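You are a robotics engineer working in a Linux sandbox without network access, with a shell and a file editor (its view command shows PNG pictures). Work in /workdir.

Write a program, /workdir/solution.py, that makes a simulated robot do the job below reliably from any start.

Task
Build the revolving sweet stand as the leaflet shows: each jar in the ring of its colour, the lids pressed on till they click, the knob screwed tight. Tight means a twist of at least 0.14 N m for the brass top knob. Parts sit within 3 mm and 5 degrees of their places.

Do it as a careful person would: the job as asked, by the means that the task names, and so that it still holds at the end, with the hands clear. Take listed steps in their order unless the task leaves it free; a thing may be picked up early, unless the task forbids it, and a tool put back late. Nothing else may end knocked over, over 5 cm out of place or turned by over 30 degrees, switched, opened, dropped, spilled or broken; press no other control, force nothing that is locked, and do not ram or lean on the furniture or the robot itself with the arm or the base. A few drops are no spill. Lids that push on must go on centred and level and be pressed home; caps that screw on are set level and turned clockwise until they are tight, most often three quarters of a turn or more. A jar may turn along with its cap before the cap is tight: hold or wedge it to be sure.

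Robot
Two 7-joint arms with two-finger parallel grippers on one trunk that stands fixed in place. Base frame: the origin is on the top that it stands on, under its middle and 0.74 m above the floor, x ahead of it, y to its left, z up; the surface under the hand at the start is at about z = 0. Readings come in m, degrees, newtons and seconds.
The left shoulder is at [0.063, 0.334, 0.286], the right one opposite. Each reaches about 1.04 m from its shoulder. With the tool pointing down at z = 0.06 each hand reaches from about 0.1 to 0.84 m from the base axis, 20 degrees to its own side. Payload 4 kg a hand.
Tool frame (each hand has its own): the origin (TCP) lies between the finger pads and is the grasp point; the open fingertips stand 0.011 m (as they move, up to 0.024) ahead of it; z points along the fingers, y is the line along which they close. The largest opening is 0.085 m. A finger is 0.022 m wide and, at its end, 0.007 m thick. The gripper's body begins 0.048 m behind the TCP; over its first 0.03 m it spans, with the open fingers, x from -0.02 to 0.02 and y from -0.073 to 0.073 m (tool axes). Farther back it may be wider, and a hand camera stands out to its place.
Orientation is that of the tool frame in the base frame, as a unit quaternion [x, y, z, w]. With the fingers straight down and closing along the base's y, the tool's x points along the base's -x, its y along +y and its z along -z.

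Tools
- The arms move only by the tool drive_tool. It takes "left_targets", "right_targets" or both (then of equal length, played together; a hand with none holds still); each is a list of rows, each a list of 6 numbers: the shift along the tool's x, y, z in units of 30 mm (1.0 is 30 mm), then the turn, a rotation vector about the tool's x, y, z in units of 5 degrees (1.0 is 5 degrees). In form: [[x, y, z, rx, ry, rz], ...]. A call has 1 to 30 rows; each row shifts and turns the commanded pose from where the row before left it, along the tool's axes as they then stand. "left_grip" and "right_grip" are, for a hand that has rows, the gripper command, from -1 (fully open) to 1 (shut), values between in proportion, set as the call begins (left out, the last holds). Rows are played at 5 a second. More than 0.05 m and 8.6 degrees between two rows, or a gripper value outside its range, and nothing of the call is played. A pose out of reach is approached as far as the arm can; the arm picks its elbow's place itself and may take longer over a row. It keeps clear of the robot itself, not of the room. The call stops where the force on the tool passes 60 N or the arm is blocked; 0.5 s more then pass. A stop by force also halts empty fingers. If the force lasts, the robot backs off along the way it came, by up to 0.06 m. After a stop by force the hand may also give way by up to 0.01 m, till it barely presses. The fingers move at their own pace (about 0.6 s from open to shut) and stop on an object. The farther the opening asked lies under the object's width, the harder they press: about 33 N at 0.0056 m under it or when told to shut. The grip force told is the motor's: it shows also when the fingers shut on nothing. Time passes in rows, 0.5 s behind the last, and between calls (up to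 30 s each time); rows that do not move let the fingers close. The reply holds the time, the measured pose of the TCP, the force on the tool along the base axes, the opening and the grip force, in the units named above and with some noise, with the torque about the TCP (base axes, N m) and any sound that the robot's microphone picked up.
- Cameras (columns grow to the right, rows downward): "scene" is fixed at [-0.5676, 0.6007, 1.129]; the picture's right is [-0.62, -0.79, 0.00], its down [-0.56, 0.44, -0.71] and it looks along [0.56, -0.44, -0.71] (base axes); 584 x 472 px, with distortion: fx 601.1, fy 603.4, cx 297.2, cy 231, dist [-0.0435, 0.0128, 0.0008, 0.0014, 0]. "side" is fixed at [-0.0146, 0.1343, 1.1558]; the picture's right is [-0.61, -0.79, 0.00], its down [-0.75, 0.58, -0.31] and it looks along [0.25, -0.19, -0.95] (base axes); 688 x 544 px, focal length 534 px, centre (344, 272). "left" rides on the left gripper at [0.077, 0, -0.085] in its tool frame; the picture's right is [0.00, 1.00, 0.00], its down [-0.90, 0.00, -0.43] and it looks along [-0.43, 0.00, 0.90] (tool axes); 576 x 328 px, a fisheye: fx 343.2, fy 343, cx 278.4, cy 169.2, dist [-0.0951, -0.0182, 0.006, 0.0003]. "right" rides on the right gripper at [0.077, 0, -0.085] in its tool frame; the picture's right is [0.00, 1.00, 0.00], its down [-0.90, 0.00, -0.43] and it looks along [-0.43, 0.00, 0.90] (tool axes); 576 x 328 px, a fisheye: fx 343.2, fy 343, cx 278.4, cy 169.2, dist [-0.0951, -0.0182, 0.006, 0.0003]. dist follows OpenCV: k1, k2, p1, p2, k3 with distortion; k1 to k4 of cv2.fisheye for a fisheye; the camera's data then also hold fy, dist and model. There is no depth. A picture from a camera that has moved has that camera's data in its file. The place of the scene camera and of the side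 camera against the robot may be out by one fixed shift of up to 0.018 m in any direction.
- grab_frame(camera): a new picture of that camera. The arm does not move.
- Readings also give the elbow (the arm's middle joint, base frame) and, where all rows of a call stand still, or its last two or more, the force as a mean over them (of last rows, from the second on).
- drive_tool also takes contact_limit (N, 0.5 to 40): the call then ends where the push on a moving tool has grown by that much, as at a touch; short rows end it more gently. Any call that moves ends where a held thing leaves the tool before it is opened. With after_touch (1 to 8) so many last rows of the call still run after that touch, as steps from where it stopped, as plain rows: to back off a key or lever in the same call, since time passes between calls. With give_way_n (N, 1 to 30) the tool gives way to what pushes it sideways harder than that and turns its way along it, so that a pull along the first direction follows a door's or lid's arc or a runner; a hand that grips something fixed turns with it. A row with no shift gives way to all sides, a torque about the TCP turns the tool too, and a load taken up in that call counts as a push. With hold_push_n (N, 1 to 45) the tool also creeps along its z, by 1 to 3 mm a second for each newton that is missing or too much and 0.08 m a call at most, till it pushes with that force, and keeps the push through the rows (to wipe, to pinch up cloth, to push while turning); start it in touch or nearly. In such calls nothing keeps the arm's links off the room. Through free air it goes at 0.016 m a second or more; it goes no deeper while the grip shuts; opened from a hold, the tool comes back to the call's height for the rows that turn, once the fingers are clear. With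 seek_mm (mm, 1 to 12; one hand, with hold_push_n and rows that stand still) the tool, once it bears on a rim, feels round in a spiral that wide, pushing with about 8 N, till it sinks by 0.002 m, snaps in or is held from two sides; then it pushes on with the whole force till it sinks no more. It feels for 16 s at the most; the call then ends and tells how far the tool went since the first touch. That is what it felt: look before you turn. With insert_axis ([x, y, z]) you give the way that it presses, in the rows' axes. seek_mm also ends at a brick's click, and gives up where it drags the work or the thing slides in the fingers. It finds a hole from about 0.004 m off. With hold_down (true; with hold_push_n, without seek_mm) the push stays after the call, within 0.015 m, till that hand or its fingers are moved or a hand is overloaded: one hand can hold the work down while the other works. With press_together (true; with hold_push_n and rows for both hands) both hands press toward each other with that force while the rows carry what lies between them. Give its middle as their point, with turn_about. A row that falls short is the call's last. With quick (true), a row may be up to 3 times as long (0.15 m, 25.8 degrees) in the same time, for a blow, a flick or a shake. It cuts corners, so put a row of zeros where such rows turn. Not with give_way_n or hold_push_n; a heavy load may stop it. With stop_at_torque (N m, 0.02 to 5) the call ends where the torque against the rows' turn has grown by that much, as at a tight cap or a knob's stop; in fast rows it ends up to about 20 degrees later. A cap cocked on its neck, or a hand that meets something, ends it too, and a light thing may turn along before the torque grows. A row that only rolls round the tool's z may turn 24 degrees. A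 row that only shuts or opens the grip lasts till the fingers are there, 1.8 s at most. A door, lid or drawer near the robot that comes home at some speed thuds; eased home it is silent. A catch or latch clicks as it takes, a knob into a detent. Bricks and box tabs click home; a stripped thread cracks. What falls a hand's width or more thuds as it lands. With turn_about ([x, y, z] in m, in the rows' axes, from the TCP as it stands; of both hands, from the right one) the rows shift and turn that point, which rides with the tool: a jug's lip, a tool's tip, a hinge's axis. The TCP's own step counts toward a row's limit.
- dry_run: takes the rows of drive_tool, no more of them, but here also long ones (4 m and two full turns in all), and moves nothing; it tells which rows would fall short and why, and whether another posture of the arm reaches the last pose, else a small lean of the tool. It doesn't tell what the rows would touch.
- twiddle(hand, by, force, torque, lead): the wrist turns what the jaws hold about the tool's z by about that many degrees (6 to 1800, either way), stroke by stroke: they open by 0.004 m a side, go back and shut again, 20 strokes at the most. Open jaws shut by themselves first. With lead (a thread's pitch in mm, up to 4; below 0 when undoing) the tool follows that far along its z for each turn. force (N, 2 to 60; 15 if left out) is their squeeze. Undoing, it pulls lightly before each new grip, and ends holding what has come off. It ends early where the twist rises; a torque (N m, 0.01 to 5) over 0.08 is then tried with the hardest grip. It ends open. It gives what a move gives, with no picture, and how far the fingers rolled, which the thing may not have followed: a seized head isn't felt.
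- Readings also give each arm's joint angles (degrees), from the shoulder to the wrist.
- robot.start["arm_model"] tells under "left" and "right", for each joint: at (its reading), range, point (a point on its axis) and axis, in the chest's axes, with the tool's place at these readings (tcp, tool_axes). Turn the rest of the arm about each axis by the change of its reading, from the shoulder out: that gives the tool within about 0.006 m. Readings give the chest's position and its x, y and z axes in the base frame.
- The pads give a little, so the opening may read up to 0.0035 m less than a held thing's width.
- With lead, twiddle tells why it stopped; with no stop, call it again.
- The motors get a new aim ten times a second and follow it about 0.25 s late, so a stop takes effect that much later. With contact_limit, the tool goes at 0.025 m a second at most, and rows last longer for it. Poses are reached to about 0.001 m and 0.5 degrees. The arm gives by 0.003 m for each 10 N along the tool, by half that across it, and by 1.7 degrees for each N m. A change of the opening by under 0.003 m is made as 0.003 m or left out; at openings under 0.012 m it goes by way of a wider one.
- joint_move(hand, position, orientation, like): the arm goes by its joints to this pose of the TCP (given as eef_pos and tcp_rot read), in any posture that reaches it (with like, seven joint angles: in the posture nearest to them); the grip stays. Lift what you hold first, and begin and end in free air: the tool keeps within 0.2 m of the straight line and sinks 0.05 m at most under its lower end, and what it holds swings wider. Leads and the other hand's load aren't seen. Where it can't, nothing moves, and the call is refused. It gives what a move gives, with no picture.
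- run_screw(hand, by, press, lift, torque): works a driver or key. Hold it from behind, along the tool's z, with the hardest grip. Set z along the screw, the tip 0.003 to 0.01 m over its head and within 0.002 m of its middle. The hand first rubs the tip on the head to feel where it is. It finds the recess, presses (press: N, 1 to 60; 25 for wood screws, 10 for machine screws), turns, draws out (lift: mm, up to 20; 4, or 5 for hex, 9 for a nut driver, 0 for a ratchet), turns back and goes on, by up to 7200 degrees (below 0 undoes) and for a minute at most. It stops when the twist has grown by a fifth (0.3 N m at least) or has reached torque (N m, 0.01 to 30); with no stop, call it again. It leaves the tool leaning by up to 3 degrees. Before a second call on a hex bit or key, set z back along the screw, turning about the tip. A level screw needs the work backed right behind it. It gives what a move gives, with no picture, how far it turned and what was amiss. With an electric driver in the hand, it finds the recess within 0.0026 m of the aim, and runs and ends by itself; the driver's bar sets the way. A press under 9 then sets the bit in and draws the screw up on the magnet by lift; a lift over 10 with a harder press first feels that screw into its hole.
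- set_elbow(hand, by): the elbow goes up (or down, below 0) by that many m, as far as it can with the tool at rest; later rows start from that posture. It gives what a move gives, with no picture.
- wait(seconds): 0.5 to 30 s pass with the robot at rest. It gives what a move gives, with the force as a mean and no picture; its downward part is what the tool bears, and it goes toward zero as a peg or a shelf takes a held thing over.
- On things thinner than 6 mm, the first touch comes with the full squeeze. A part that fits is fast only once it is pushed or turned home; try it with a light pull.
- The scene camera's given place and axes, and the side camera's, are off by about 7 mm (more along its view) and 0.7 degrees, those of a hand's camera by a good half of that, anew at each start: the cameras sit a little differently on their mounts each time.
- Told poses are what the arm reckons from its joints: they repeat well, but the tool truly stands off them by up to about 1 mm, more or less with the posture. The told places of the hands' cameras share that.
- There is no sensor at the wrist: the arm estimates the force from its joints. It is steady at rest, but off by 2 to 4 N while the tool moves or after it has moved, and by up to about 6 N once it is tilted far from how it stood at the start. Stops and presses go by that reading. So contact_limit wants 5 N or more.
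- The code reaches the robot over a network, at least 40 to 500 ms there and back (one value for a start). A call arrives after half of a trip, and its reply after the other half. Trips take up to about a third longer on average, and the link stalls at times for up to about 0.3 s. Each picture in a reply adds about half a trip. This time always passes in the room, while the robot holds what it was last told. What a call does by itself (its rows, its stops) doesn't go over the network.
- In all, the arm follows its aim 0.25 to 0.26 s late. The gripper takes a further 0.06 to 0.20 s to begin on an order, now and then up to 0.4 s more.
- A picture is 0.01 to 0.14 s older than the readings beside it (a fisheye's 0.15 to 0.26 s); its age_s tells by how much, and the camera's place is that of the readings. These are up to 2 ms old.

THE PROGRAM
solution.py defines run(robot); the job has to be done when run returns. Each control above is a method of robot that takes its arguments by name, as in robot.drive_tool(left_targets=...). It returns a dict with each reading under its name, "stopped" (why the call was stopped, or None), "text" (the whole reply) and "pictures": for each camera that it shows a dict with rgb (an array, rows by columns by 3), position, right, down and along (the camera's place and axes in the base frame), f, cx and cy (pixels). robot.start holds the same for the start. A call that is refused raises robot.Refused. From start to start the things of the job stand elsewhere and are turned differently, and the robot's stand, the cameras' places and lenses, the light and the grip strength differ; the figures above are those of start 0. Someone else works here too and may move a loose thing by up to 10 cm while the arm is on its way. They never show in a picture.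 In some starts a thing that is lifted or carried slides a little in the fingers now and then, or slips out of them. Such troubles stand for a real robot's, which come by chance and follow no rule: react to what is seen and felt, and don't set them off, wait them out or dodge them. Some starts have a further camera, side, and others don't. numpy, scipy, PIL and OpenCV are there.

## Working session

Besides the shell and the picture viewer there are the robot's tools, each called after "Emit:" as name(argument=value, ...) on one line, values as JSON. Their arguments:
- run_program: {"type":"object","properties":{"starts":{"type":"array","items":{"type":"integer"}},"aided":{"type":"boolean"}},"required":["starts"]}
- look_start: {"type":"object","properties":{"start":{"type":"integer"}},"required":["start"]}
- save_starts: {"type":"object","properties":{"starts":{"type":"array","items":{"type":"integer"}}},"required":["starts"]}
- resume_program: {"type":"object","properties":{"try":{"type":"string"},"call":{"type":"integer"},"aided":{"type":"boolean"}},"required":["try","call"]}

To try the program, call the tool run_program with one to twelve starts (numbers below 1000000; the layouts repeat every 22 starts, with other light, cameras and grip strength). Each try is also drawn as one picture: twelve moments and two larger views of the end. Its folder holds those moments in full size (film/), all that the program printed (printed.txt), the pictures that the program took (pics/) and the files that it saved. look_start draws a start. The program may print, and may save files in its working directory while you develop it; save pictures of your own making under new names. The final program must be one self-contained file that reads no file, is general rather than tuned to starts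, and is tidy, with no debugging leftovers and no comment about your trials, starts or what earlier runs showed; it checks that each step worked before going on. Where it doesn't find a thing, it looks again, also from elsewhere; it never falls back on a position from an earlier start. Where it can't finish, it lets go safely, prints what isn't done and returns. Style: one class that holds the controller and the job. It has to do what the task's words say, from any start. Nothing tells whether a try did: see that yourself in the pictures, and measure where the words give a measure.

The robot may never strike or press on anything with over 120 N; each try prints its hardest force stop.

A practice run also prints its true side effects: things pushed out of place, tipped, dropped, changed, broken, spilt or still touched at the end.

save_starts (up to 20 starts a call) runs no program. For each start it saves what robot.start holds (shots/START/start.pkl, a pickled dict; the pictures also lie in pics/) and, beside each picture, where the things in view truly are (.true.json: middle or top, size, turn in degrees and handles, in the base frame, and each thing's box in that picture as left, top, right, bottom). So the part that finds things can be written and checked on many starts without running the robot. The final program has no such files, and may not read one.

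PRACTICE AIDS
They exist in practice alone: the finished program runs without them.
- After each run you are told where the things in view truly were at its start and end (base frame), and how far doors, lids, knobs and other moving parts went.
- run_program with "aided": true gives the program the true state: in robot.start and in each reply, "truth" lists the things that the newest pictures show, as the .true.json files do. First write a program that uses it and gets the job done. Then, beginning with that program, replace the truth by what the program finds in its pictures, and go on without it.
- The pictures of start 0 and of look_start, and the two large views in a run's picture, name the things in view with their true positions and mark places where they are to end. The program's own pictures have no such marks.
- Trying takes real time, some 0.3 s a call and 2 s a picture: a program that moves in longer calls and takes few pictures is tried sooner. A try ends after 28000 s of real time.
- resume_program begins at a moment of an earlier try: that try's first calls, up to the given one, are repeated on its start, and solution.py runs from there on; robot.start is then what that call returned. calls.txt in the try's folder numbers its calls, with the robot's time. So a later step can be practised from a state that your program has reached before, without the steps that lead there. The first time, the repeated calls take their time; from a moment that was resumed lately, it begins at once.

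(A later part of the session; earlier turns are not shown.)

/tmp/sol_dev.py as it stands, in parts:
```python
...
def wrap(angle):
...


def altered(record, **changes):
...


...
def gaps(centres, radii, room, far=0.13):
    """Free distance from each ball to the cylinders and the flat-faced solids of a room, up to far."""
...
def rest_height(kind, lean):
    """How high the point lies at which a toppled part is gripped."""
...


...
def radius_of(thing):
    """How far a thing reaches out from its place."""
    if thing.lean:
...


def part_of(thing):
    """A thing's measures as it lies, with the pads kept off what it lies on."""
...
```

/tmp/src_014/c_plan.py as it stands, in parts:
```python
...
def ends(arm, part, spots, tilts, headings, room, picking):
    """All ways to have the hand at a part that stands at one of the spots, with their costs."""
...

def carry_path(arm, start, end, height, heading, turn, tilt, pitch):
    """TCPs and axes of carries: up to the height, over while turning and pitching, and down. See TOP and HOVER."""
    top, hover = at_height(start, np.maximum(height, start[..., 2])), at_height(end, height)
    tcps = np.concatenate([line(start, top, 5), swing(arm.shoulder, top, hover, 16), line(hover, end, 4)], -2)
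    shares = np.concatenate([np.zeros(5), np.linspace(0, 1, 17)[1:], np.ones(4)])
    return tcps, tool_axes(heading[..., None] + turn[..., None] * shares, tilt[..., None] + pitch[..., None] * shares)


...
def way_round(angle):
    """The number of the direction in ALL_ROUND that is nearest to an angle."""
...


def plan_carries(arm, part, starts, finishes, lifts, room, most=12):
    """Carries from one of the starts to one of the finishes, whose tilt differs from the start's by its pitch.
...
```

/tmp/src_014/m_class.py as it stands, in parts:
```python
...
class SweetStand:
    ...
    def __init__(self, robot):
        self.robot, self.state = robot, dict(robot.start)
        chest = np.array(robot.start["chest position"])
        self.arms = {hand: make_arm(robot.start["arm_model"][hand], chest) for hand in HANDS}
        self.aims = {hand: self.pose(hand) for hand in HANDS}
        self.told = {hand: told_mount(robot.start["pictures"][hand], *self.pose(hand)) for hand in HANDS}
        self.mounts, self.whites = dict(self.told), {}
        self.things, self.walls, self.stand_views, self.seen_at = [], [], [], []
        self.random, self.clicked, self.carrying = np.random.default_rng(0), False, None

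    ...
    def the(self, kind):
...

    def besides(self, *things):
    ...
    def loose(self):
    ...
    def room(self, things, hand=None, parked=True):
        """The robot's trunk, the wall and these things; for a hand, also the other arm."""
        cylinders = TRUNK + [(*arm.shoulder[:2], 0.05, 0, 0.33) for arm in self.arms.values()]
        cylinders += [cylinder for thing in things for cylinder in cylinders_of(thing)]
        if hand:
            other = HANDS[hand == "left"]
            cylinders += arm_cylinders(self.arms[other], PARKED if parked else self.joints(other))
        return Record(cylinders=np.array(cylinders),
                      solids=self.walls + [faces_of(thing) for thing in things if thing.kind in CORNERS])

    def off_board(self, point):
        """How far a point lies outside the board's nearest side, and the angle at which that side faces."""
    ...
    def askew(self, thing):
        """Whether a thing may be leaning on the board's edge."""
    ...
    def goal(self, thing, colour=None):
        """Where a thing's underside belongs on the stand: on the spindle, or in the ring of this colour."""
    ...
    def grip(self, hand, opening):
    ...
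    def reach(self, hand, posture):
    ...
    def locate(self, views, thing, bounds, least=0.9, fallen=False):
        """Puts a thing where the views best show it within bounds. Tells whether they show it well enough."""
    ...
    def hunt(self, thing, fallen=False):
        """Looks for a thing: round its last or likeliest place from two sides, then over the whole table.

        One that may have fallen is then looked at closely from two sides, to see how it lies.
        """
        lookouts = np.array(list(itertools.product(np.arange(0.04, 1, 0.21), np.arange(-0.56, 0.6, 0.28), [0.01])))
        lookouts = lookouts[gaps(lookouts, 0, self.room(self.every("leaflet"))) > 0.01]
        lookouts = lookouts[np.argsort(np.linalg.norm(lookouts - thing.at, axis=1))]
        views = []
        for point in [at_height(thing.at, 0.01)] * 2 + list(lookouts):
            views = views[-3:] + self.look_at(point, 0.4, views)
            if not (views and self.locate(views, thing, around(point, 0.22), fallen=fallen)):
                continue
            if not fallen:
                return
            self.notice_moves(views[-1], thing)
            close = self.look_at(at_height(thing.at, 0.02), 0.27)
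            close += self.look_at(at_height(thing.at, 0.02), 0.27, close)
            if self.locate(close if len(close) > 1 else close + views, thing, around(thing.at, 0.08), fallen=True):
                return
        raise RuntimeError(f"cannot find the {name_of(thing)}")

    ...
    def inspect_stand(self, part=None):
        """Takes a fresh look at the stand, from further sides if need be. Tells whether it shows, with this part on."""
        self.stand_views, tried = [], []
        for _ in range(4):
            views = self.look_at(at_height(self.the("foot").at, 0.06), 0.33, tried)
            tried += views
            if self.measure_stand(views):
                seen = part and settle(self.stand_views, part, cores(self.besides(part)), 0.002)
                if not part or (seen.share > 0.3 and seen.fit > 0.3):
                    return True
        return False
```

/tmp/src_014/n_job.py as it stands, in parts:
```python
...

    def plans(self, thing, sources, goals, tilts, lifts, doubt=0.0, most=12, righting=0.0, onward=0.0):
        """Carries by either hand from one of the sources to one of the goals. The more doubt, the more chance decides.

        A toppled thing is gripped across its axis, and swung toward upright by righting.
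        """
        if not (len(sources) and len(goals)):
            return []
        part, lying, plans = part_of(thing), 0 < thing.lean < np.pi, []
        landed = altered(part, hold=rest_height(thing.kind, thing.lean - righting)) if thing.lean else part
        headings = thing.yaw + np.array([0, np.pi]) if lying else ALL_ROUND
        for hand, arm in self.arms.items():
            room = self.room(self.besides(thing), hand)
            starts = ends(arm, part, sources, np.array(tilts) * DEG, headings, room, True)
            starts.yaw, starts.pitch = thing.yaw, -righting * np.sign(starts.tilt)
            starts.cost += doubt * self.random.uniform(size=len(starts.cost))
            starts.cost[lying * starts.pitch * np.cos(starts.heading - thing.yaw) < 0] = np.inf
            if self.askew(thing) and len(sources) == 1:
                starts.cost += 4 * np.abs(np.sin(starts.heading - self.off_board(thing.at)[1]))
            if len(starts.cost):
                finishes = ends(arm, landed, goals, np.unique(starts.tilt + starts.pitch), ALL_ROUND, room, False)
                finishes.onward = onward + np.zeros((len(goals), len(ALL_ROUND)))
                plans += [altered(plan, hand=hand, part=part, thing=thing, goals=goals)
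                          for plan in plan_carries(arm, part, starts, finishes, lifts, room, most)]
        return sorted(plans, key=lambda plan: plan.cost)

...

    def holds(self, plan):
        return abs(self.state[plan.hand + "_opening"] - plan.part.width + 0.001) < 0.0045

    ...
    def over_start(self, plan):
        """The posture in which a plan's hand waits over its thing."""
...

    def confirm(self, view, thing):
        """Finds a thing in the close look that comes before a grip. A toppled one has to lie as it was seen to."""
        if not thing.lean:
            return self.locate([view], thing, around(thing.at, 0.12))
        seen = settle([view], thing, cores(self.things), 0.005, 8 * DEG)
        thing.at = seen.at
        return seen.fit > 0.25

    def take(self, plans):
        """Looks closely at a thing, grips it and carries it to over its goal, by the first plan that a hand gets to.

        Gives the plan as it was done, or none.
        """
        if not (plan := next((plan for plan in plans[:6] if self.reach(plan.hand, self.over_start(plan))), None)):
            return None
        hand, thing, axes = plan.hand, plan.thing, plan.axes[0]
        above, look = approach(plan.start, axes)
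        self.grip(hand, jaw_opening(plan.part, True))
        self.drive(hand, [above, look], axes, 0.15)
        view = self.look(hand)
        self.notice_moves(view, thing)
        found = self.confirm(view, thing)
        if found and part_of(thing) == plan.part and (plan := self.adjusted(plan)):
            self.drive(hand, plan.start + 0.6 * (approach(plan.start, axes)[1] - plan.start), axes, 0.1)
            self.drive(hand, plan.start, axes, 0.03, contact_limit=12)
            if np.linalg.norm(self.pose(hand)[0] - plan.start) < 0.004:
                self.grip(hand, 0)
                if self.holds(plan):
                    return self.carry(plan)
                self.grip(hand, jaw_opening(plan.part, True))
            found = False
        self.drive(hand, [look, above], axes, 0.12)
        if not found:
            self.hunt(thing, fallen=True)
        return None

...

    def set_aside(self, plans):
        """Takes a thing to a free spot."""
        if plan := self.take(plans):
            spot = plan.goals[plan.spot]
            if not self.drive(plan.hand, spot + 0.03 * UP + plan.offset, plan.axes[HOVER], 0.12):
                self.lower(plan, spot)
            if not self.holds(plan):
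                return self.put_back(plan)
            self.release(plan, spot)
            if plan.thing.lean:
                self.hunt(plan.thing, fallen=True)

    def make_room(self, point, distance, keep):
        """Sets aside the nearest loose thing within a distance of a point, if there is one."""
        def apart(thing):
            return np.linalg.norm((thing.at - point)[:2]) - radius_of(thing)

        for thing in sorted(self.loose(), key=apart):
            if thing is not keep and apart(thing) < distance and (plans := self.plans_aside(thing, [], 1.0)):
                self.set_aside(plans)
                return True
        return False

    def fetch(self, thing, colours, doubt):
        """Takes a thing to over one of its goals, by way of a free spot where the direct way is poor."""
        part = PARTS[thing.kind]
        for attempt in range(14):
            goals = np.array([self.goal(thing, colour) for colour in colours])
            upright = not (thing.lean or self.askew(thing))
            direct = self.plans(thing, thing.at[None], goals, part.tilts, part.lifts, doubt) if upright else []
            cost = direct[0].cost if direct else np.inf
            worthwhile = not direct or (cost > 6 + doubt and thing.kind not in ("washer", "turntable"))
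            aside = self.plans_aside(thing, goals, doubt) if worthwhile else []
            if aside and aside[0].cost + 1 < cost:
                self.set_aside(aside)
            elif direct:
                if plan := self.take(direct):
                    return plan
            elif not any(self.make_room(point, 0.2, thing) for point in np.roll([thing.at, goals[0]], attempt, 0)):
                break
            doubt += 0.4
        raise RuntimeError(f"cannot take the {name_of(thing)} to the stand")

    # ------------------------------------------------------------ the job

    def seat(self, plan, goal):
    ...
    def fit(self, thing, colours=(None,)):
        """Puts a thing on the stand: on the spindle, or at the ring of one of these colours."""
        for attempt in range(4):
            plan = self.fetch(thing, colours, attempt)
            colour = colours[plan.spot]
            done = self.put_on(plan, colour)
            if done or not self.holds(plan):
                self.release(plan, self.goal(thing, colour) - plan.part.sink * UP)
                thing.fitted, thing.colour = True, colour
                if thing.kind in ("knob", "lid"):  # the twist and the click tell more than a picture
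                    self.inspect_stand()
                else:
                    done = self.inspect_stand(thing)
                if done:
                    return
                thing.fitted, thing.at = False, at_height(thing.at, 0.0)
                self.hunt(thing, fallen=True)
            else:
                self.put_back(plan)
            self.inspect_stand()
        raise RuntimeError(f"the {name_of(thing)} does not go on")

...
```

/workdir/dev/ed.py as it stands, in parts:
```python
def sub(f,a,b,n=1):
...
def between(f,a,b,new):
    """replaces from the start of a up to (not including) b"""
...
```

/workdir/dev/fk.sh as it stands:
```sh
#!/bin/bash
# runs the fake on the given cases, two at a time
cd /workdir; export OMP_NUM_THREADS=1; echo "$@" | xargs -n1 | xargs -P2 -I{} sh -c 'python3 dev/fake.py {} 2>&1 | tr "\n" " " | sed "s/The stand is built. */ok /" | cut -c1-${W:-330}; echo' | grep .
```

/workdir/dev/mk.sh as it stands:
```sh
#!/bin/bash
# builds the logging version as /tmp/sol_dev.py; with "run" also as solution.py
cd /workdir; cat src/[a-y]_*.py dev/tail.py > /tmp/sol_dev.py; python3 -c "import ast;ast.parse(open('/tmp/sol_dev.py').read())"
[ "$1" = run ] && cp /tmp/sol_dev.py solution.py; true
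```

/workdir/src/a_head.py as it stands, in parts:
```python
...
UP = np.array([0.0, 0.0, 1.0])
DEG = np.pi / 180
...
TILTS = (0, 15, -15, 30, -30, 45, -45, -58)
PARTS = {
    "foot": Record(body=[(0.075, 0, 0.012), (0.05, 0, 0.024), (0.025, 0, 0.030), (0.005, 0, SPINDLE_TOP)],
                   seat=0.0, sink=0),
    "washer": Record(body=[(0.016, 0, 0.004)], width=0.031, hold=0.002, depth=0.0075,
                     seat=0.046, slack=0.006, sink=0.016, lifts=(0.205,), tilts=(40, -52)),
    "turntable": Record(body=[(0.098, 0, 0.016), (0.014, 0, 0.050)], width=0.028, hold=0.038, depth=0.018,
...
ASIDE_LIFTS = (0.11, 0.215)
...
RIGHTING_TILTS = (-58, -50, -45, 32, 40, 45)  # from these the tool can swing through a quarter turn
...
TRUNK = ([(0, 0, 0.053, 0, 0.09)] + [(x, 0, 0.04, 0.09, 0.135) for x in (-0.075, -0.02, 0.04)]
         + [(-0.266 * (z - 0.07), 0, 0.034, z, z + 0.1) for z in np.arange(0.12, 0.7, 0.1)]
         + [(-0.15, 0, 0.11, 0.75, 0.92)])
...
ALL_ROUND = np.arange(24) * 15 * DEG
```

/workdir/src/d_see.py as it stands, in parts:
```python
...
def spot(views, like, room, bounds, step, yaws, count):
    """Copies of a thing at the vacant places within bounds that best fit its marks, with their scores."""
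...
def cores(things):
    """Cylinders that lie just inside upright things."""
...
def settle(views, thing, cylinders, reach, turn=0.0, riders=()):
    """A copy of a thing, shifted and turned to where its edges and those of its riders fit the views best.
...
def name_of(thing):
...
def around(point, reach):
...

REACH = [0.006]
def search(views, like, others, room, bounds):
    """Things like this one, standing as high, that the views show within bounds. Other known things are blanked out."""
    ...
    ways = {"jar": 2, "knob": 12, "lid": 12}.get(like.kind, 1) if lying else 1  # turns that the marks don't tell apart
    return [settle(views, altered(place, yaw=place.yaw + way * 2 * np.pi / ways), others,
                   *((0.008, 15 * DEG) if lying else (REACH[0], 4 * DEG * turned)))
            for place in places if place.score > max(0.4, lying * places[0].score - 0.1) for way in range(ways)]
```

```bash
cd /workdir; python3 - <<'E'
import sys;sys.path.insert(0,'dev')
from ed import *
sub('d_see.py','''REACH = [0.006]
''','')
sub('d_see.py','''    return [settle(views, altered(place, yaw=place.yaw + way * 2 * np.pi / ways), others,
                   *((0.008, 15 * DEG) if lying else (REACH[0], 4 * DEG * turned)))
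''','''    reach, turn = (0.008, 15 * DEG) if lying else (0.012 if near else 0.006, 4 * DEG * turned)
    return [settle(views, altered(place, yaw=place.yaw + way * 2 * np.pi / ways), others, reach, turn)
''')
sub('m_class.py','''        self.things, self.walls, self.stand_views, self.seen_at = [], [], [], []
''','''        self.things, self.walls, self.stand_views, self.seen_at, self.tried = [], [], [], [], []
''')
sub('m_class.py','''        """The robot's trunk, the wall and these things; for a hand, also the other arm."""
        cylinders = TRUNK + [(*arm.shoulder[:2], 0.05, 0, 0.33) for arm in self.arms.values()]
''','''        """The trunk, the wall and these things; for a hand, also the other arm and the robot's own safety margin."""
        cylinders = TRUNK + [(*arm.shoulder[:2], 0.062 if hand else 0.05, 0, 0.33) for arm in self.arms.values()]
''')
sub('m_class.py','self.locate(views, thing, around(point, 0.22), fallen=fallen)','self.locate(views, thing, around(point, 0.25), fallen=fallen)')
between('n_job.py','    def plans(self','    def holds(self','''    def plans(self, thing, sources, goals, tilts, lifts, most=12, righting=0.0, onward=0.0):
        """Carries by either hand from one of the sources to one of the goals, the cheapest first.

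        A grip like one that was tried before costs more. A toppled thing is gripped across its axis, and swung toward
        upright by righting.
        """
        if not (len(sources) and len(goals)):
            return []
        part, lying, plans = part_of(thing), 0 < thing.lean < np.pi, []
        landed = altered(part, hold=rest_height(thing.kind, thing.lean - righting)) if thing.lean else part
        headings = thing.yaw + np.array([0, np.pi]) if lying else ALL_ROUND
        for hand, arm in self.arms.items():
            room = self.room(self.besides(thing), hand)
            starts = ends(arm, part, sources, np.array(tilts) * DEG, headings, room, True)
            starts.yaw, starts.pitch = thing.yaw, -righting * np.sign(starts.tilt)
            starts.cost[lying * starts.pitch * np.cos(starts.heading - thing.yaw) < 0] = np.inf
            starts.cost += sum(1.5 * alike(starts, plan) for plan in self.tried if plan.hand == hand)
            if self.askew(thing) and len(sources) == 1:
                starts.cost += 4 * np.abs(np.sin(starts.heading - self.off_board(thing.at)[1]))
            if len(starts.cost):
                finishes = ends(arm, landed, goals, np.unique(starts.tilt + starts.pitch), ALL_ROUND, room, False)
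                finishes.onward = onward + np.zeros((len(goals), len(ALL_ROUND)))
                plans += [altered(plan, hand=hand, part=part, thing=thing, goals=goals)
                          for plan in plan_carries(arm, part, starts, finishes, lifts, room, most)]
        return sorted(plans, key=lambda plan: plan.cost)

    def free_spots(self, thing, radius, shunned):
        """Well spread places to set a thing down, off the shunned cylinders. Being among the others, they are on the table."""
        known = [other.at for other in self.things] + [arm.shoulder for arm in self.arms.values()] + self.seen_at
        spots = np.array(list(itertools.product(np.arange(0.1, 0.8, 0.02), np.arange(-0.6, 0.6, 0.02), [0.0])))
        spots = spots[Delaunay(np.array(known)[:, :2]).find_simplex(spots[:, :2]) >= 0]
        room = self.room(self.besides(thing))
        room.cylinders = np.vstack([room.cylinders, (*self.the("foot").at[:2], 0.12, 0, 0.2), *shunned])
        gap = gaps(spots + 0.005 * UP, radius, room, far=0.2)
        cramped = sum(np.maximum(0.33 - np.linalg.norm((spots - arm.shoulder)[:, :2], axis=1), 0)
                      for arm in self.arms.values())
        worth = np.minimum(gap, 0.05) - 0.3 * cramped - 0.03 * np.abs(spots[:, :2] - (0.35, 0)).sum(1)
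        worth[gap < 0.015], chosen = -np.inf, []
        while len(chosen) < 10 and np.isfinite(worth.max(initial=-np.inf)):
            chosen.append(spots[worth.argmax()])
            worth[np.linalg.norm(spots - chosen[-1], axis=1) < 0.09] = -np.inf
        return np.array(chosen).reshape(-1, 3)

    def plans_upright(self, thing, shunned):
        """Carries that swing a toppled thing a quarter turn toward upright, or else lay it where that can be done."""
        spots = self.free_spots(thing, radius_of(altered(thing, lean=thing.lean - np.pi / 2)), shunned)
        if plans := self.plans(thing, thing.at[None], spots, RIGHTING_TILTS, ASIDE_LIFTS, 24, np.pi / 2):
            return plans
        spots = self.free_spots(thing, radius_of(thing), shunned)
        onward = np.full((len(spots), len(ALL_ROUND)), np.inf)
        for hand, arm in self.arms.items():
            room = self.room(self.besides(thing), hand)
            grips = ends(arm, part_of(thing), spots, np.array(RIGHTING_TILTS) * DEG, ALL_ROUND, room, True)
            np.minimum.at(onward, (grips.spot, way_round(grips.heading + np.pi * (grips.tilt > 0))), grips.cost)
        return self.plans(thing, thing.at[None], spots, TILTS, ASIDE_LIFTS, 24, onward=onward)

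    def plans_aside(self, thing, goals=(), shunned=()):
        """Carries to a free spot; with goals, to one from which there is a carry on to them, whose cost is added."""
        if thing.lean:
            return self.plans_upright(thing, shunned)
        part, spots = PARTS[thing.kind], self.free_spots(thing, radius_of(thing), shunned)
        onward = np.full(len(spots), np.inf if len(goals) else 0.0)
        for plan in self.plans(thing, spots, goals, part.tilts[:3], part.lifts, 40):
            onward[plan.source] = min(onward[plan.source], plan.cost)
        best = np.argsort(onward)[:min(np.isfinite(onward).sum(), 5)]
        return self.plans(thing, thing.at[None], spots[best], sorted({*TILTS, *part.tilts}), ASIDE_LIFTS, 24,
                          onward=onward[best, None])

''')
between('n_job.py','    def confirm(self','        hand, thing, axes = plan.hand','''    def confirm(self, view, thing):
        """Finds a thing in the close look that comes before a grip. A toppled one has to lie as it was seen to."""
        if not thing.lean and self.locate([view], thing, around(thing.at, 0.12)):
            return True
        seen = settle([view], thing, cores(self.besides(thing)), 0.006, 8 * DEG * bool(thing.lean))
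        thing.at = seen.at
        return seen.fit > (0.25 if thing.lean else 0.45) and seen.share > 0.5

    def take(self, plan):
        """Looks closely at a thing, grips it and carries it to over its goal. Gives the plan as it was done, or none."""
        self.tried.append(plan)
        if not self.reach(plan.hand, self.over_start(plan)):
            return None
''')
sub('n_job.py','''    def set_aside(self, plans):
        """Takes a thing to a free spot."""
        if plan := self.take(plans):''','''    def set_aside(self, plan):
        """Takes a thing to a free spot."""
        if plan := self.take(plan):''')
between('n_job.py','    def make_room(self','    # ------------------------------------------------------------ the job','''    def make_room(self, point, distance, keep):
        """Takes the nearest loose thing within a distance of a point farther off. Tells whether there was one to take."""
        def apart(thing):
            return np.linalg.norm((thing.at - point)[:2]) - radius_of(thing)

        for thing in sorted(self.loose(), key=apart):
            if thing is not keep and apart(thing) < distance:
                if plans := self.plans_aside(thing, shunned=[(*point[:2], distance, 0, 0.2)]):
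                    self.set_aside(plans[0])
                    return True
        return False

    def fetch(self, thing, colours):
        """Takes a thing to over one of its goals, by way of a free spot where the direct way is poor."""
        part = PARTS[thing.kind]
        for attempt in range(20):
            goals = np.array([self.goal(thing, colour) for colour in colours])
            upright = not (thing.lean or self.askew(thing))
            direct = self.plans(thing, thing.at[None], goals, part.tilts, part.lifts) if upright else []
            cost = direct[0].cost if direct else np.inf
            worthwhile = not direct or (cost > 6 and thing.kind not in ("washer", "turntable"))
            aside = self.plans_aside(thing, goals) if worthwhile else []
            if aside and aside[0].cost + 1 < cost:
                self.set_aside(aside[0])
            elif direct:
                if plan := self.take(direct[0]):
                    return plan
            elif not any(self.make_room(point, distance, thing) for distance in (0.08, 0.14, 0.2)
                         for point in np.roll([thing.at, goals[0]], attempt, 0)):
                break
        raise RuntimeError(f"cannot take the {name_of(thing)} to the stand")

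''')
sub('n_job.py','''        for attempt in range(4):
            plan = self.fetch(thing, colours, attempt)''','''        for _ in range(4):
            plan = self.fetch(thing, colours)''')
sub('n_job.py','''        for _ in range(4):
            if not self.make_room(self.the("foot")''','''        for _ in range(8):
            if not self.make_room(self.the("foot")''')
sub('c_plan.py','''def carry_path(''','''def alike(starts, plan):
    """Which of the starts are much the same as a plan's."""
    return ((np.linalg.norm(starts.tcp - plan.start, axis=1) < 0.03) & (np.abs(starts.tilt - plan.tilt) < 20 * DEG)
            & (np.abs(wrap(starts.heading - plan.heading)) < 40 * DEG))


def carry_path(''')
E
dev/mk.sh; W=260 dev/fk.sh $(seq 0 21) 2>&1 | cut -c1-200
```

```text
1 ok clock 625 cpu 11 worst (0.0039, 'drive', 32) asides 0 hunts 0 takes 12 looks 13 [] [] 
0 ok clock 692 cpu 14 worst (0.0039, 'drive', 31) asides 2 hunts 0 takes 14 looks 13 [] [] 
2 ok clock 630 cpu 11 worst (0.0039, 'drive', 32) asides 0 hunts 0 takes 12 looks 13 [] [] 
3 ok clock 666 cpu 13 worst (0.0039, 'drive', 31) asides 1 hunts 0 takes 13 looks 13 [] [] 
4 ok clock 668 cpu 12 worst (0.0039, 'drive', 31) asides 1 hunts 0 takes 13 looks 13 [] [] 
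5 ok clock 694 cpu 13 worst (0.0039, 'drive', 31) asides 1 hunts 0 takes 13 looks 13 [] [] 
6 ok clock 626 cpu 11 worst (0.0039, 'drive', 30) asides 0 hunts 0 takes 12 looks 13 [] [] 
7 ok clock 645 cpu 10 worst (0.0039, 'drive', 31) asides 0 hunts 0 takes 12 looks 13 [] [] 
8 ok clock 657 cpu 11 worst (0.0039, 'drive', 35) asides 0 hunts 1 takes 12 looks 14 [] [] 
9 ok clock 646 cpu 13 worst (0.0039, 'drive', 31) asides 1 hunts 0 takes 13 looks 13 [] [] 
10 ok clock 657 cpu 12 worst (0.0039, 'drive', 31) asides 1 hunts 0 takes 13 looks 13 [] [] 
11 ok clock 639 cpu 11 worst (0.0039, 'drive', 33) asides 0 hunts 0 takes 12 looks 13 [] [] 
12 ok clock 651 cpu 10 worst (0.0019, 'drive', 89) asides 0 hunts 0 takes 12 looks 13 [] [] 
13 ok clock 610 cpu 11 worst (0.0039, 'drive', 31) asides 0 hunts 0 takes 12 looks 13 [] [] 
14 ok clock 666 cpu 11 worst (-0.0009, 'drive', 84) asides 1 hunts 0 takes 13 looks 13 [] [] 
15 ok clock 688 cpu 12 worst (0.0039, 'drive', 32) asides 2 hunts 0 takes 14 looks 13 [] [] 
16 ok clock 653 cpu 11 worst (0.0039, 'drive', 31) asides 0 hunts 0 takes 12 looks 13 [] [] 
17 ok clock 620 cpu 10 worst (0.0039, 'drive', 32) asides 0 hunts 0 takes 12 looks 13 [] [] 
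18 ok clock 648 cpu 11 worst (0.0039, 'drive', 31) asides 0 hunts 0 takes 12 looks 13 [] [] 
19 ok clock 693 cpu 12 worst (0.0039, 'drive', 30) asides 1 hunts 0 takes 13 looks 13 [] [] 
20 ok clock 636 cpu 10 worst (0.0039, 'drive', 31) asides 0 hunts 0 takes 12 looks 13 [] [] 
21 ok clock 624 cpu 10 worst (0.0019, 'drive', 82) asides 0 hunts 0 takes 12 looks 13 [] [] 
```

```bash
cd /workdir; W=420 dev/fk.sh 0m:1 3m:2 5m:3 7m:4 15m:5 9:6 10:7 14m:8 16:9 20m:10 19:11 12:12 2>&1 | sed 's/sweet //g; s/stand //g' | cut -c1-300; dev/mk.sh run
```

```text
3m:2 ok clock 678 cpu 12 worst (0.0014, 'drive', 32) asides 0 hunts 1 takes 13 looks 16 [] ['toppled brass thrust washer 0', 'slip@31', 'moved jar lid@81'] 
0m:1 ok clock 687 cpu 12 worst (0.0039, 'drive', 31) asides 1 hunts 0 takes 14 looks 13 [] ['moved jar lid@200', 'moved jar lid@203'] 
7m:4 ok clock 724 cpu 13 worst (-0.1041, 'joint', 12) asides 1 hunts 2 takes 15 looks 19 [] ['toppled red jar 90', 'slip@111', 'lean0', 'moved jar lid@245'] 
5m:3 t     self.call("joint_move", hand=hand, position=tcp.tolist(), like=(joints / DEG).tolist(),     ~~~~~~~~~^^^^^^^^^^^^^^^^^^^^^^^^^^^^^^^^^^^^^^^^^^^^^^^^^^^^^^^^^^^^^^^^^^^^^^^^^^^^^^               orientation=Rotation.from_matrix(axes).as_quat().tolist())               ^^^^^^^^^^^^^^^^^^^^^^
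15m:5 ok clock 683 cpu 13 worst (0.0039, 'drive', 32) asides 2 hunts 0 takes 14 looks 13 [] [] 
9:6 ok clock 677 cpu 14 worst (0.0039, 'drive', 31) asides 1 hunts 1 takes 15 looks 16 [] ['slip@159', 'moved jar lid@182', 'moved jar lid@209'] 
10:7 ok clock 664 cpu 12 worst (0.0039, 'drive', 31) asides 1 hunts 0 takes 13 looks 13 [] [] 
14m:8 ok clock 734 cpu 15 worst (-0.0009, 'drive', 118) asides 1 hunts 2 takes 17 looks 19 [] ['toppled turntable 0', 'slip@49', 'toppled turntable 0', 'slip@65', 'moved jar lid@108', 'moved jar lid@260'] 
16:9 ok clock 645 cpu 11 worst (0.0039, 'drive', 31) asides 0 hunts 0 takes 12 looks 13 [] ['moved jar lid@169'] 
20m:10 ok clock 621 cpu 11 worst (0.0039, 'drive', 31) asides 0 hunts 0 takes 12 looks 13 [] [] 
12:12 t     self.call("joint_move", hand=hand, position=tcp.tolist(), like=(joints / DEG).tolist(),     ~~~~~~~~~^^^^^^^^^^^^^^^^^^^^^^^^^^^^^^^^^^^^^^^^^^^^^^^^^^^^^^^^^^^^^^^^^^^^^^^^^^^^^^               orientation=Rotation.from_matrix(axes).as_quat().tolist())               ^^^^^^^^^^^^^^^^^^^^^
19:11 ok clock 829 cpu 16 worst (0.0039, 'drive', 30) asides 3 hunts 3 takes 17 looks 22 [] ['moved red jar@58', 'moved jar lid@72', 'toppled brass top knob 180', 'slip@95', 'lean90', 'lean0'] 
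```

```bash
cd /workdir; tail -n 12 /tmp/fk/5m:3/trace.txt | cut -c1-200; tail -n 8 /tmp/fk/12:12/trace.txt | cut -c1-200; head -n 14 /tmp/fk/7m:4/trace.txt | cut -c1-150
```

```text
              ^^^^^^^^^^^^^^^^^^^^^^^^^^^^^^^^^^^^^^^^^^^^^^^^^^^^^^^^^^
  File "/tmp/sol_dev.py", line 1673, in call
    try: r = super().call(control, **a)
             ~~~~~~~~~~~~^^^^^^^^^^^^^^
  File "/tmp/sol_dev.py", line 1060, in call
    reply = getattr(self.robot, control)(**arguments)
  File "/workdir/dev/fake.py", line 48, in joint_move
    u=s.rng.choice([t for t in s.T if not t.on and t.kind in PARTS and t.at[2]==0]);at=u.at+level(s.rng.uniform(0,7))*s.rng.uniform(.03,.1)
  File "numpy/random/_generator.pyx", line 869, in numpy.random._generator.Generator.choice
ValueError: a cannot be empty unless no samples are taken

 295    759  real 14.414648294448853 cpu 14.543810856
  File "/tmp/sol_dev.py", line 1060, in call
    reply = getattr(self.robot, control)(**arguments)
  File "/workdir/dev/fake.py", line 48, in joint_move
    u=s.rng.choice([t for t in s.T if not t.on and t.kind in PARTS and t.at[2]==0]);at=u.at+level(s.rng.uniform(0,7))*s.rng.uniform(.03,.1)
  File "numpy/random/_generator.pyx", line 869, in numpy.random._generator.Generator.choice
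ValueError: a cannot be empty unless no samples are taken

 247    648  real 10.591306209564209 cpu 10.842686237
   0      0  survey
   2      4    transit right [ 10.   0.   0.  70.   0. 105.  90.] -> True  (0.1s)
   4     10    transit right [10. 15.  0. 55.  0. 80.  0.] -> True  (0.1s)
   6     12    transit right [ 25.   0.   0.  65.   0. 105.   0.] -> True  (0.1s)
   8     17    transit right [ 10.   0.   0.  70.   0. 105. -90.] -> True  (0.1s)
  10     23    transit right [  0. -10.   0.  65.   0. 100.   0.] -> True  (0.1s)
  13     30    transit left [ 10.   0.   0.  70.   0. 105.  90.] -> True  (0.1s)
  15     36    transit left [10. 15.  0. 55.  0. 80.  0.] -> True  (0.1s)
  17     38    transit left [ 25.   0.   0.  65.   0. 105.   0.] -> True  (0.1s)
  19     43    transit left [ 10.   0.   0.  70.   0. 105. -90.] -> True  (0.1s)
  21     49    transit left [  0. -10.   0.  65.   0. 100.   0.] -> True  (0.1s)
  22     49      search foot 0.0 0 [ 0.46  -0.191] s0.80 f0.70 sh1.00
  22     49    locate [10] <foot [ 0.46  -0.191  0.   ] err [-0.1  1.   0. ]> [-0.12  1.05 -0.72  0.72] 0.7000 -> True  (0.0s)
  22     49      search turntable 0.0 0 [0.686 0.045] s0.80 f0.70 sh1.00
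```

Emit:
run_program(starts=[45,46,48,50,51,53,54,55], aided=true)

```text
start 45: the program ran to its end; ended at 718 s after 254 calls; force stops 0; side effects: none; picture: runs/016_start45/film.png
truly, at the start (base frame, m): sweet stand foot middle [0.348, -0.05, 0.091], turned 35.0 degrees; brass thrust washer middle [0.244, 0.389, 0.02], turned -92.0 degrees; sweet stand turntable middle [0.389, 0.228, 0.025], turned -86.0 degrees; red sweet jar middle [0.411, -0.388, 0.041], turned -67.0 degrees; green sweet jar middle [0.184, -0.293, 0.041], turned -128.0 degrees; yellow sweet jar middle [0.19, 0.074, 0.041], turned 82.0 degrees; brown sweet jar middle [0.341, -0.211, 0.041], turned -10.0 degrees; sweet stand sign middle [0.193, 0.282, 0.043], turned -143.0 degrees; sweet jar lid middle [0.184, -0.189, 0.014], turned -120.0 degrees; sweet jar lid middle [0.32, -0.4, 0.014], turned -65.0 degrees; sweet jar lid middle [0.122, -0.016, 0.014], turned 141.0 degrees; sweet jar lid middle [0.272, -0.292, 0.014], turned 83.0 degrees; brass top knob middle [0.347, 0.462, 0.011], turned -115.0 degrees; sweet stand leaflet middle [0.616, 0.056, 0.133], turned -88.0 degrees
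truly, at the end (base frame, m): sweet stand foot middle [0.348, -0.05, 0.091], turned 35.0 degrees; brass thrust washer middle [0.348, -0.051, 0.032], turned -164.0 degrees; sweet stand turntable middle [0.347, -0.051, 0.059], turned -95.0 degrees; red sweet jar middle [0.388, -0.099, 0.08], turned -21.0 degrees; green sweet jar middle [0.396, -0.008, 0.08], turned -112.0 degrees; yellow sweet jar middle [0.305, -0.001, 0.08], turned 67.0 degrees; brown sweet jar middle [0.298, -0.091, 0.08], turned -9.0 degrees; sweet stand sign middle [0.347, -0.051, 0.127], turned -174.0 degrees; sweet jar lid middle [0.298, -0.091, 0.127], turned -90.0 degrees; sweet jar lid middle [0.396, -0.008, 0.127], turned -6.0 degrees; sweet jar lid middle [0.305, -0.001, 0.127], turned 112.0 degrees; sweet jar lid middle [0.388, -0.099, 0.127], turned 86.0 degrees; brass top knob middle [0.348, -0.05, 0.181], turned 170.0 degrees
The stand is built.

start 46: the program ran to its end; ended at 728 s after 245 calls; force stops 0; side effects: none; picture: runs/016_start46/film.png
truly, at the start (base frame, m): sweet stand foot middle [0.263, 0.008, 0.091], turned 78.0 degrees; brass thrust washer middle [0.178, 0.428, 0.02], turned -96.0 degrees; sweet stand turntable middle [0.322, 0.228, 0.025], turned -84.0 degrees; red sweet jar middle [0.393, -0.329, 0.041], turned 70.0 degrees; green sweet jar middle [0.424, -0.137, 0.041], turned 44.0 degrees; yellow sweet jar middle [0.333, -0.169, 0.041], turned -156.0 degrees; brown sweet jar middle [0.281, -0.438, 0.041], turned -141.0 degrees; sweet stand sign middle [0.561, 0.215, 0.043], turned -22.0 degrees; sweet jar lid middle [0.137, 0.223, 0.014], turned 46.0 degrees; sweet jar lid middle [0.222, -0.337, 0.014], turned -37.0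 degrees; sweet jar lid middle [0.444, -0.426, 0.014], turned -157.0 degrees; sweet jar lid middle [0.067, -0.136, 0.014], turned 116.0 degrees; brass top knob middle [0.495, 0.325, 0.011], turned 159.0 degrees; sweet stand leaflet middle [0.62, -0.069, 0.133], turned -84.0 degrees
truly, at the end (base frame, m): sweet stand foot middle [0.262, 0.009, 0.091], turned 78.0 degrees; brass thrust washer middle [0.262, 0.009, 0.032], turned -107.0 degrees; sweet stand turntable middle [0.262, 0.008, 0.059], turned -95.0 degrees; red sweet jar middle [0.304, -0.041, 0.08], turned 117.0 degrees; green sweet jar middle [0.311, 0.051, 0.08], turned 75.0 degrees; yellow sweet jar middle [0.221, 0.058, 0.08], turned -140.0 degrees; brown sweet jar middle [0.213, -0.034, 0.08], turned 43.0 degrees; sweet stand sign middle [0.262, 0.008, 0.127], turned -65.0 degrees; sweet jar lid middle [0.221, 0.058, 0.127], turned 32.0 degrees; sweet jar lid middle [0.304, -0.041, 0.127], turned -2.0 degrees; sweet jar lid middle [0.311, 0.051, 0.127], turned -79.0 degrees; sweet jar lid middle [0.213, -0.034, 0.127], turned 134.0 degrees; brass top knob middle [0.262, 0.009, 0.181], turned 97.0 degrees
The stand is built.

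start 48: the program ran to its end; ended at 836 s after 263 calls; force stops 0; side effects: none; picture: runs/016_start48/film.png
truly, at the start (base frame, m): sweet stand foot middle [0.256, 0.07, 0.091], turned 85.0 degrees; brass thrust washer middle [0.13, 0.505, 0.02], turned -109.0 degrees; sweet stand turntable middle [0.259, 0.288, 0.025], turned -93.0 degrees; red sweet jar middle [0.256, -0.088, 0.041], turned 94.0 degrees; green sweet jar middle [0.084, -0.152, 0.041], turned 43.0 degrees; yellow sweet jar middle [0.4, -0.093, 0.041], turned -55.0 degrees; brown sweet jar middle [0.399, -0.296, 0.041], turned 18.0 degrees; sweet stand sign middle [0.448, 0.306, 0.043], turned -120.0 degrees; sweet jar lid middle [0.092, 0.07, 0.014], turned 147.0 degrees; sweet jar lid middle [0.181, -0.216, 0.014], turned 135.0 degrees; sweet jar lid middle [0.285, -0.2, 0.014], turned 121.0 degrees; sweet jar lid middle [0.174, -0.358, 0.014], turned 109.0 degrees; brass top knob middle [0.055, 0.226, 0.011], turned -151.0 degrees; sweet stand leaflet middle [0.574, 0.014, 0.133], turned -89.0 degrees
truly, at the end (base frame, m): sweet stand foot middle [0.256, 0.07, 0.091], turned 85.0 degrees; sweet stand turntable middle [0.257, 0.07, 0.059], turned -141.0 degrees; red sweet jar middle [0.251, 0.006, 0.08], turned 82.0 degrees; green sweet jar middle [0.321, 0.064, 0.08], turned 82.0 degrees; yellow sweet jar middle [0.264, 0.133, 0.08], turned -53.0 degrees; brown sweet jar middle [0.193, 0.077, 0.08], turned 74.0 degrees; sweet stand sign middle [0.257, 0.07, 0.127], turned -178.0 degrees; sweet jar lid middle [0.264, 0.133, 0.127], turned 125.0 degrees; sweet jar lid middle [0.251, 0.006, 0.127], turned 152.0 degrees; sweet jar lid middle [0.321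, 0.064, 0.127], turned 135.0 degrees; sweet jar lid middle [0.193, 0.077, 0.127], turned 65.0 degrees; brass top knob middle [0.256, 0.07, 0.181], turned -160.0 degrees
The stand is built.

start 50: the program ran to its end; ended at 881 s after 293 calls; force stops 0; side effects: none; picture: runs/016_start50/film.png
truly, at the start (base frame, m): sweet stand foot middle [0.307, -0.195, 0.091], turned -89.0 degrees; brass thrust washer middle [0.148, 0.212, 0.02], turned -76.0 degrees; sweet stand turntable middle [0.277, 0.013, 0.025], turned -101.0 degrees; red sweet jar middle [0.152, -0.233, 0.041], turned -174.0 degrees; green sweet jar middle [0.307, -0.631, 0.041], turned -107.0 degrees; yellow sweet jar middle [0.458, -0.233, 0.041], turned 138.0 degrees; brown sweet jar middle [0.461, -0.352, 0.041], turned 99.0 degrees; sweet stand sign middle [0.306, 0.283, 0.053], turned 87.0 degrees; sweet jar lid middle [0.076, -0.578, 0.014], turned 33.0 degrees; sweet jar lid middle [0.233, -0.409, 0.014], turned 121.0 degrees; sweet jar lid middle [0.218, -0.521, 0.014], turned -93.0 degrees; sweet jar lid middle [0.572, -0.418, 0.014], turned 62.0 degrees; brass top knob middle [0.475, 0.176, 0.011], turned 139.0 degrees; sweet stand leaflet middle [0.638, -0.134, 0.133], turned -91.0 degrees
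truly, at the end (base frame, m): sweet stand foot middle [0.307, -0.195, 0.091], turned -89.0 degrees; brass thrust washer middle [0.307, -0.196, 0.032], turned -124.0 degrees; sweet stand turntable middle [0.307, -0.195, 0.059], turned -129.0 degrees; red sweet jar middle [0.312, -0.259, 0.08], turned 67.0 degrees; green sweet jar middle [0.371, -0.189, 0.08], turned -31.0 degrees; yellow sweet jar middle [0.301, -0.131, 0.08], turned 141.0 degrees; brown sweet jar middle [0.243, -0.201, 0.08], turned 101.0 degrees; sweet stand sign middle [0.307, -0.195, 0.127], turned 29.0 degrees; sweet jar lid middle [0.301, -0.131, 0.127], turned 154.0 degrees; sweet jar lid middle [0.312, -0.259, 0.127], turned 121.0 degrees; sweet jar lid middle [0.243, -0.201, 0.127], turned -18.0 degrees; sweet jar lid middle [0.371, -0.189, 0.127], turned 92.0 degrees; brass top knob middle [0.307, -0.195, 0.181], turned 93.0 degrees
The stand is built.

start 51: the program ran to its end; ended at 783 s after 280 calls; force stops 0; side effects: none; picture: runs/016_start51/film.png
truly, at the start (base frame, m): sweet stand foot middle [0.46, 0.192, 0.091], turned 104.0 degrees; brass thrust washer middle [0.888, 0.185, 0.02], turned -160.0 degrees; sweet stand turntable middle [0.687, -0.045, 0.025], turned 177.0 degrees; red sweet jar middle [0.429, -0.01, 0.041], turned -162.0 degrees; green sweet jar middle [0.073, -0.094, 0.041], turned -63.0 degrees; yellow sweet jar middle [0.103, 0.093, 0.041], turned -45.0 degrees; brown sweet jar middle [0.23, -0.289, 0.041], turned 28.0 degrees; sweet stand sign middle [0.861, -0.187, 0.043], turned -63.0 degrees; sweet jar lid middle [0.272, -0.163, 0.014], turned -9.0 degrees; sweet jar lid middle [0.246, -0.024, 0.014], turned 16.0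 degrees; sweet jar lid middle [0.236, 0.057, 0.014], turned 169.0 degrees; sweet jar lid middle [0.475, -0.097, 0.014], turned -171.0 degrees; brass top knob middle [0.627, 0.104, 0.011], turned 61.0 degrees; sweet stand leaflet middle [0.537, -0.321, 0.133], turned -178.0 degrees
truly, at the end (base frame, m): sweet stand foot middle [0.461, 0.192, 0.091], turned 104.0 degrees; brass thrust washer middle [0.46, 0.191, 0.032], turned -137.0 degrees; sweet stand turntable middle [0.46, 0.191, 0.059], turned 179.0 degrees; red sweet jar middle [0.415, 0.147, 0.08], turned -148.0 degrees; green sweet jar middle [0.504, 0.144, 0.08], turned -4.0 degrees; yellow sweet jar middle [0.505, 0.236, 0.08], turned 27.0 degrees; brown sweet jar middle [0.415, 0.237, 0.08], turned 101.0 degrees; sweet stand sign middle [0.46, 0.191, 0.127], turned -19.0 degrees; sweet jar lid middle [0.505, 0.236, 0.127], turned 50.0 degrees; sweet jar lid middle [0.415, 0.237, 0.127], turned 62.0 degrees; sweet jar lid middle [0.415, 0.147, 0.127], turned 153.0 degrees; sweet jar lid middle [0.504, 0.144, 0.127], turned -160.0 degrees; brass top knob middle [0.461, 0.192, 0.181], turned 61.0 degrees
The stand is built.

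start 53: the program ran to its end; ended at 759 s after 253 calls; force stops 0; side effects: none; picture: runs/016_start53/film.png
truly, at the start (base frame, m): sweet stand foot middle [0.251, -0.097, 0.091], turned 104.0 degrees; brass thrust washer middle [0.235, 0.34, 0.02], turned -90.0 degrees; sweet stand turntable middle [0.296, 0.174, 0.025], turned 4.0 degrees; red sweet jar middle [0.394, -0.029, 0.041], turned -26.0 degrees; green sweet jar middle [0.445, -0.258, 0.041], turned 65.0 degrees; yellow sweet jar middle [0.421, -0.144, 0.041], turned 45.0 degrees; brown sweet jar middle [0.45, -0.373, 0.041], turned 85.0 degrees; sweet stand sign middle [0.226, 0.446, 0.043], turned -123.0 degrees; sweet jar lid middle [0.111, -0.43, 0.014], turned -40.0 degrees; sweet jar lid middle [0.248, -0.37, 0.014], turned 178.0 degrees; sweet jar lid middle [0.25, -0.248, 0.014], turned -137.0 degrees; sweet jar lid middle [0.37, -0.382, 0.014], turned -121.0 degrees; brass top knob middle [0.057, 0.127, 0.011], turned 59.0 degrees; sweet stand leaflet middle [0.622, -0.168, 0.133], turned -91.0 degrees
truly, at the end (base frame, m): sweet stand foot middle [0.25, -0.098, 0.091], turned 104.0 degrees; brass thrust washer middle [0.251, -0.099, 0.032], turned -106.0 degrees; sweet stand turntable middle [0.25, -0.099, 0.059], turned -12.0 degrees; red sweet jar middle [0.304, -0.064, 0.08], turned -42.0 degrees; green sweet jar middle [0.216, -0.044, 0.08], turned 108.0 degrees; yellow sweet jar middle [0.196, -0.134, 0.08], turned 28.0 degrees; brown sweet jar middle [0.285, -0.152, 0.08], turned 129.0 degrees; sweet stand sign middle [0.25, -0.099, 0.127], turned 144.0 degrees; sweet jar lid middle [0.216, -0.044, 0.127], turned 1.0 degrees; sweet jar lid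 middle [0.196, -0.134, 0.127], turned -138.0 degrees; sweet jar lid middle [0.285, -0.152, 0.127], turned -136.0 degrees; sweet jar lid middle [0.304, -0.064, 0.127], turned -62.0 degrees; brass top knob middle [0.25, -0.098, 0.181], turned 15.0 degrees
The stand is built.

start 54: the program ran to its end; ended at 824 s after 300 calls; force stops 0; side effects: none; picture: runs/016_start54/film.png
truly, at the start (base frame, m): sweet stand foot middle [0.295, -0.032, 0.091], turned -85.0 degrees; brass thrust washer middle [0.24, 0.324, 0.02], turned -91.0 degrees; sweet stand turntable middle [0.325, 0.167, 0.025], turned -90.0 degrees; red sweet jar middle [0.432, -0.094, 0.041], turned 71.0 degrees; green sweet jar middle [0.371, -0.483, 0.041], turned 3.0 degrees; yellow sweet jar middle [0.23, -0.43, 0.041], turned 138.0 degrees; brown sweet jar middle [0.306, -0.284, 0.041], turned -101.0 degrees; sweet stand sign middle [0.078, 0.198, 0.043], turned 110.0 degrees; sweet jar lid middle [0.275, -0.182, 0.014], turned 166.0 degrees; sweet jar lid middle [0.19, -0.169, 0.014], turned -46.0 degrees; sweet jar lid middle [0.169, -0.054, 0.014], turned 1.0 degrees; sweet jar lid middle [0.37, -0.37, 0.014], turned 164.0 degrees; brass top knob middle [0.337, 0.441, 0.011], turned -88.0 degrees; sweet stand leaflet middle [0.627, -0.127, 0.133], turned -90.0 degrees; peg board middle [0.315, 0.323, 0.023], turned -91.0 degrees
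truly, at the end (base frame, m): sweet stand foot middle [0.295, -0.032, 0.091], turned -85.0 degrees; brass thrust washer middle [0.295, -0.032, 0.032], turned 174.0 degrees; sweet stand turntable middle [0.295, -0.033, 0.059], turned -130.0 degrees; red sweet jar middle [0.299, -0.095, 0.08], turned 67.0 degrees; green sweet jar middle [0.358, -0.026, 0.08], turned 75.0 degrees; yellow sweet jar middle [0.29, 0.032, 0.08], turned 128.0 degrees; brown sweet jar middle [0.231, -0.037, 0.08], turned -103.0 degrees; sweet stand sign middle [0.295, -0.033, 0.127], turned 78.0 degrees; sweet jar lid middle [0.299, -0.095, 0.127], turned 162.0 degrees; sweet jar lid middle [0.231, -0.037, 0.127], turned -34.0 degrees; sweet jar lid middle [0.358, -0.026, 0.127], turned 27.0 degrees; sweet jar lid middle [0.29, 0.032, 0.127], turned -135.0 degrees; brass top knob middle [0.295, -0.032, 0.181], turned -162.0 degrees
The stand is built.

start 55: the program ran to its end; ended at 722 s after 251 calls; force stops 0; side effects: none; picture: runs/016_start55/film.png
truly, at the start (base frame, m): sweet stand foot middle [0.333, 0.008, 0.091], turned 119.0 degrees; brass thrust washer middle [0.176, 0.406, 0.02], turned -75.0 degrees; sweet stand turntable middle [0.379, 0.24, 0.025], turned -89.0 degrees; red sweet jar middle [0.152, -0.002, 0.041], turned -1.0 degrees; green sweet jar middle [0.417, -0.376, 0.041], turned 44.0 degrees; yellow sweet jar middle [0.133, -0.111, 0.041], turned -46.0 degrees; brown sweet jar middle [0.27, -0.252, 0.041], turned 8.0 degrees; sweet stand sign middle [0.254, 0.418, 0.053], turned -166.0 degrees; sweet jar lid middle [0.256, -0.156, 0.014], turned -13.0 degrees; sweet jar lid middle [0.363, -0.158, 0.014], turned 118.0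 degrees; sweet jar lid middle [0.185, -0.365, 0.014], turned 168.0 degrees; sweet jar lid middle [0.334, -0.333, 0.014], turned 0.0 degrees; brass top knob middle [0.209, 0.329, 0.011], turned -98.0 degrees; sweet stand leaflet middle [0.615, -0.033, 0.133], turned -94.0 degrees
truly, at the end (base frame, m): sweet stand foot middle [0.333, 0.008, 0.091], turned 119.0 degrees; brass thrust washer middle [0.333, 0.008, 0.032], turned -147.0 degrees; sweet stand turntable middle [0.333, 0.008, 0.059], turned -109.0 degrees; red sweet jar middle [0.359, -0.05, 0.08], turned -26.0 degrees; green sweet jar middle [0.391, 0.035, 0.08], turned 107.0 degrees; yellow sweet jar middle [0.305, 0.065, 0.08], turned -42.0 degrees; brown sweet jar middle [0.275, -0.02, 0.08], turned 27.0 degrees; sweet stand sign middle [0.333, 0.007, 0.127], turned 124.0 degrees; sweet jar lid middle [0.275, -0.02, 0.127], turned 4.0 degrees; sweet jar lid middle [0.359, -0.05, 0.127], turned 136.0 degrees; sweet jar lid middle [0.305, 0.065, 0.127], turned -162.0 degrees; sweet jar lid middle [0.391, 0.035, 0.127], turned 45.0 degrees; brass top knob middle [0.333, 0.008, 0.181], turned -128.0 degrees
The stand is built.
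```

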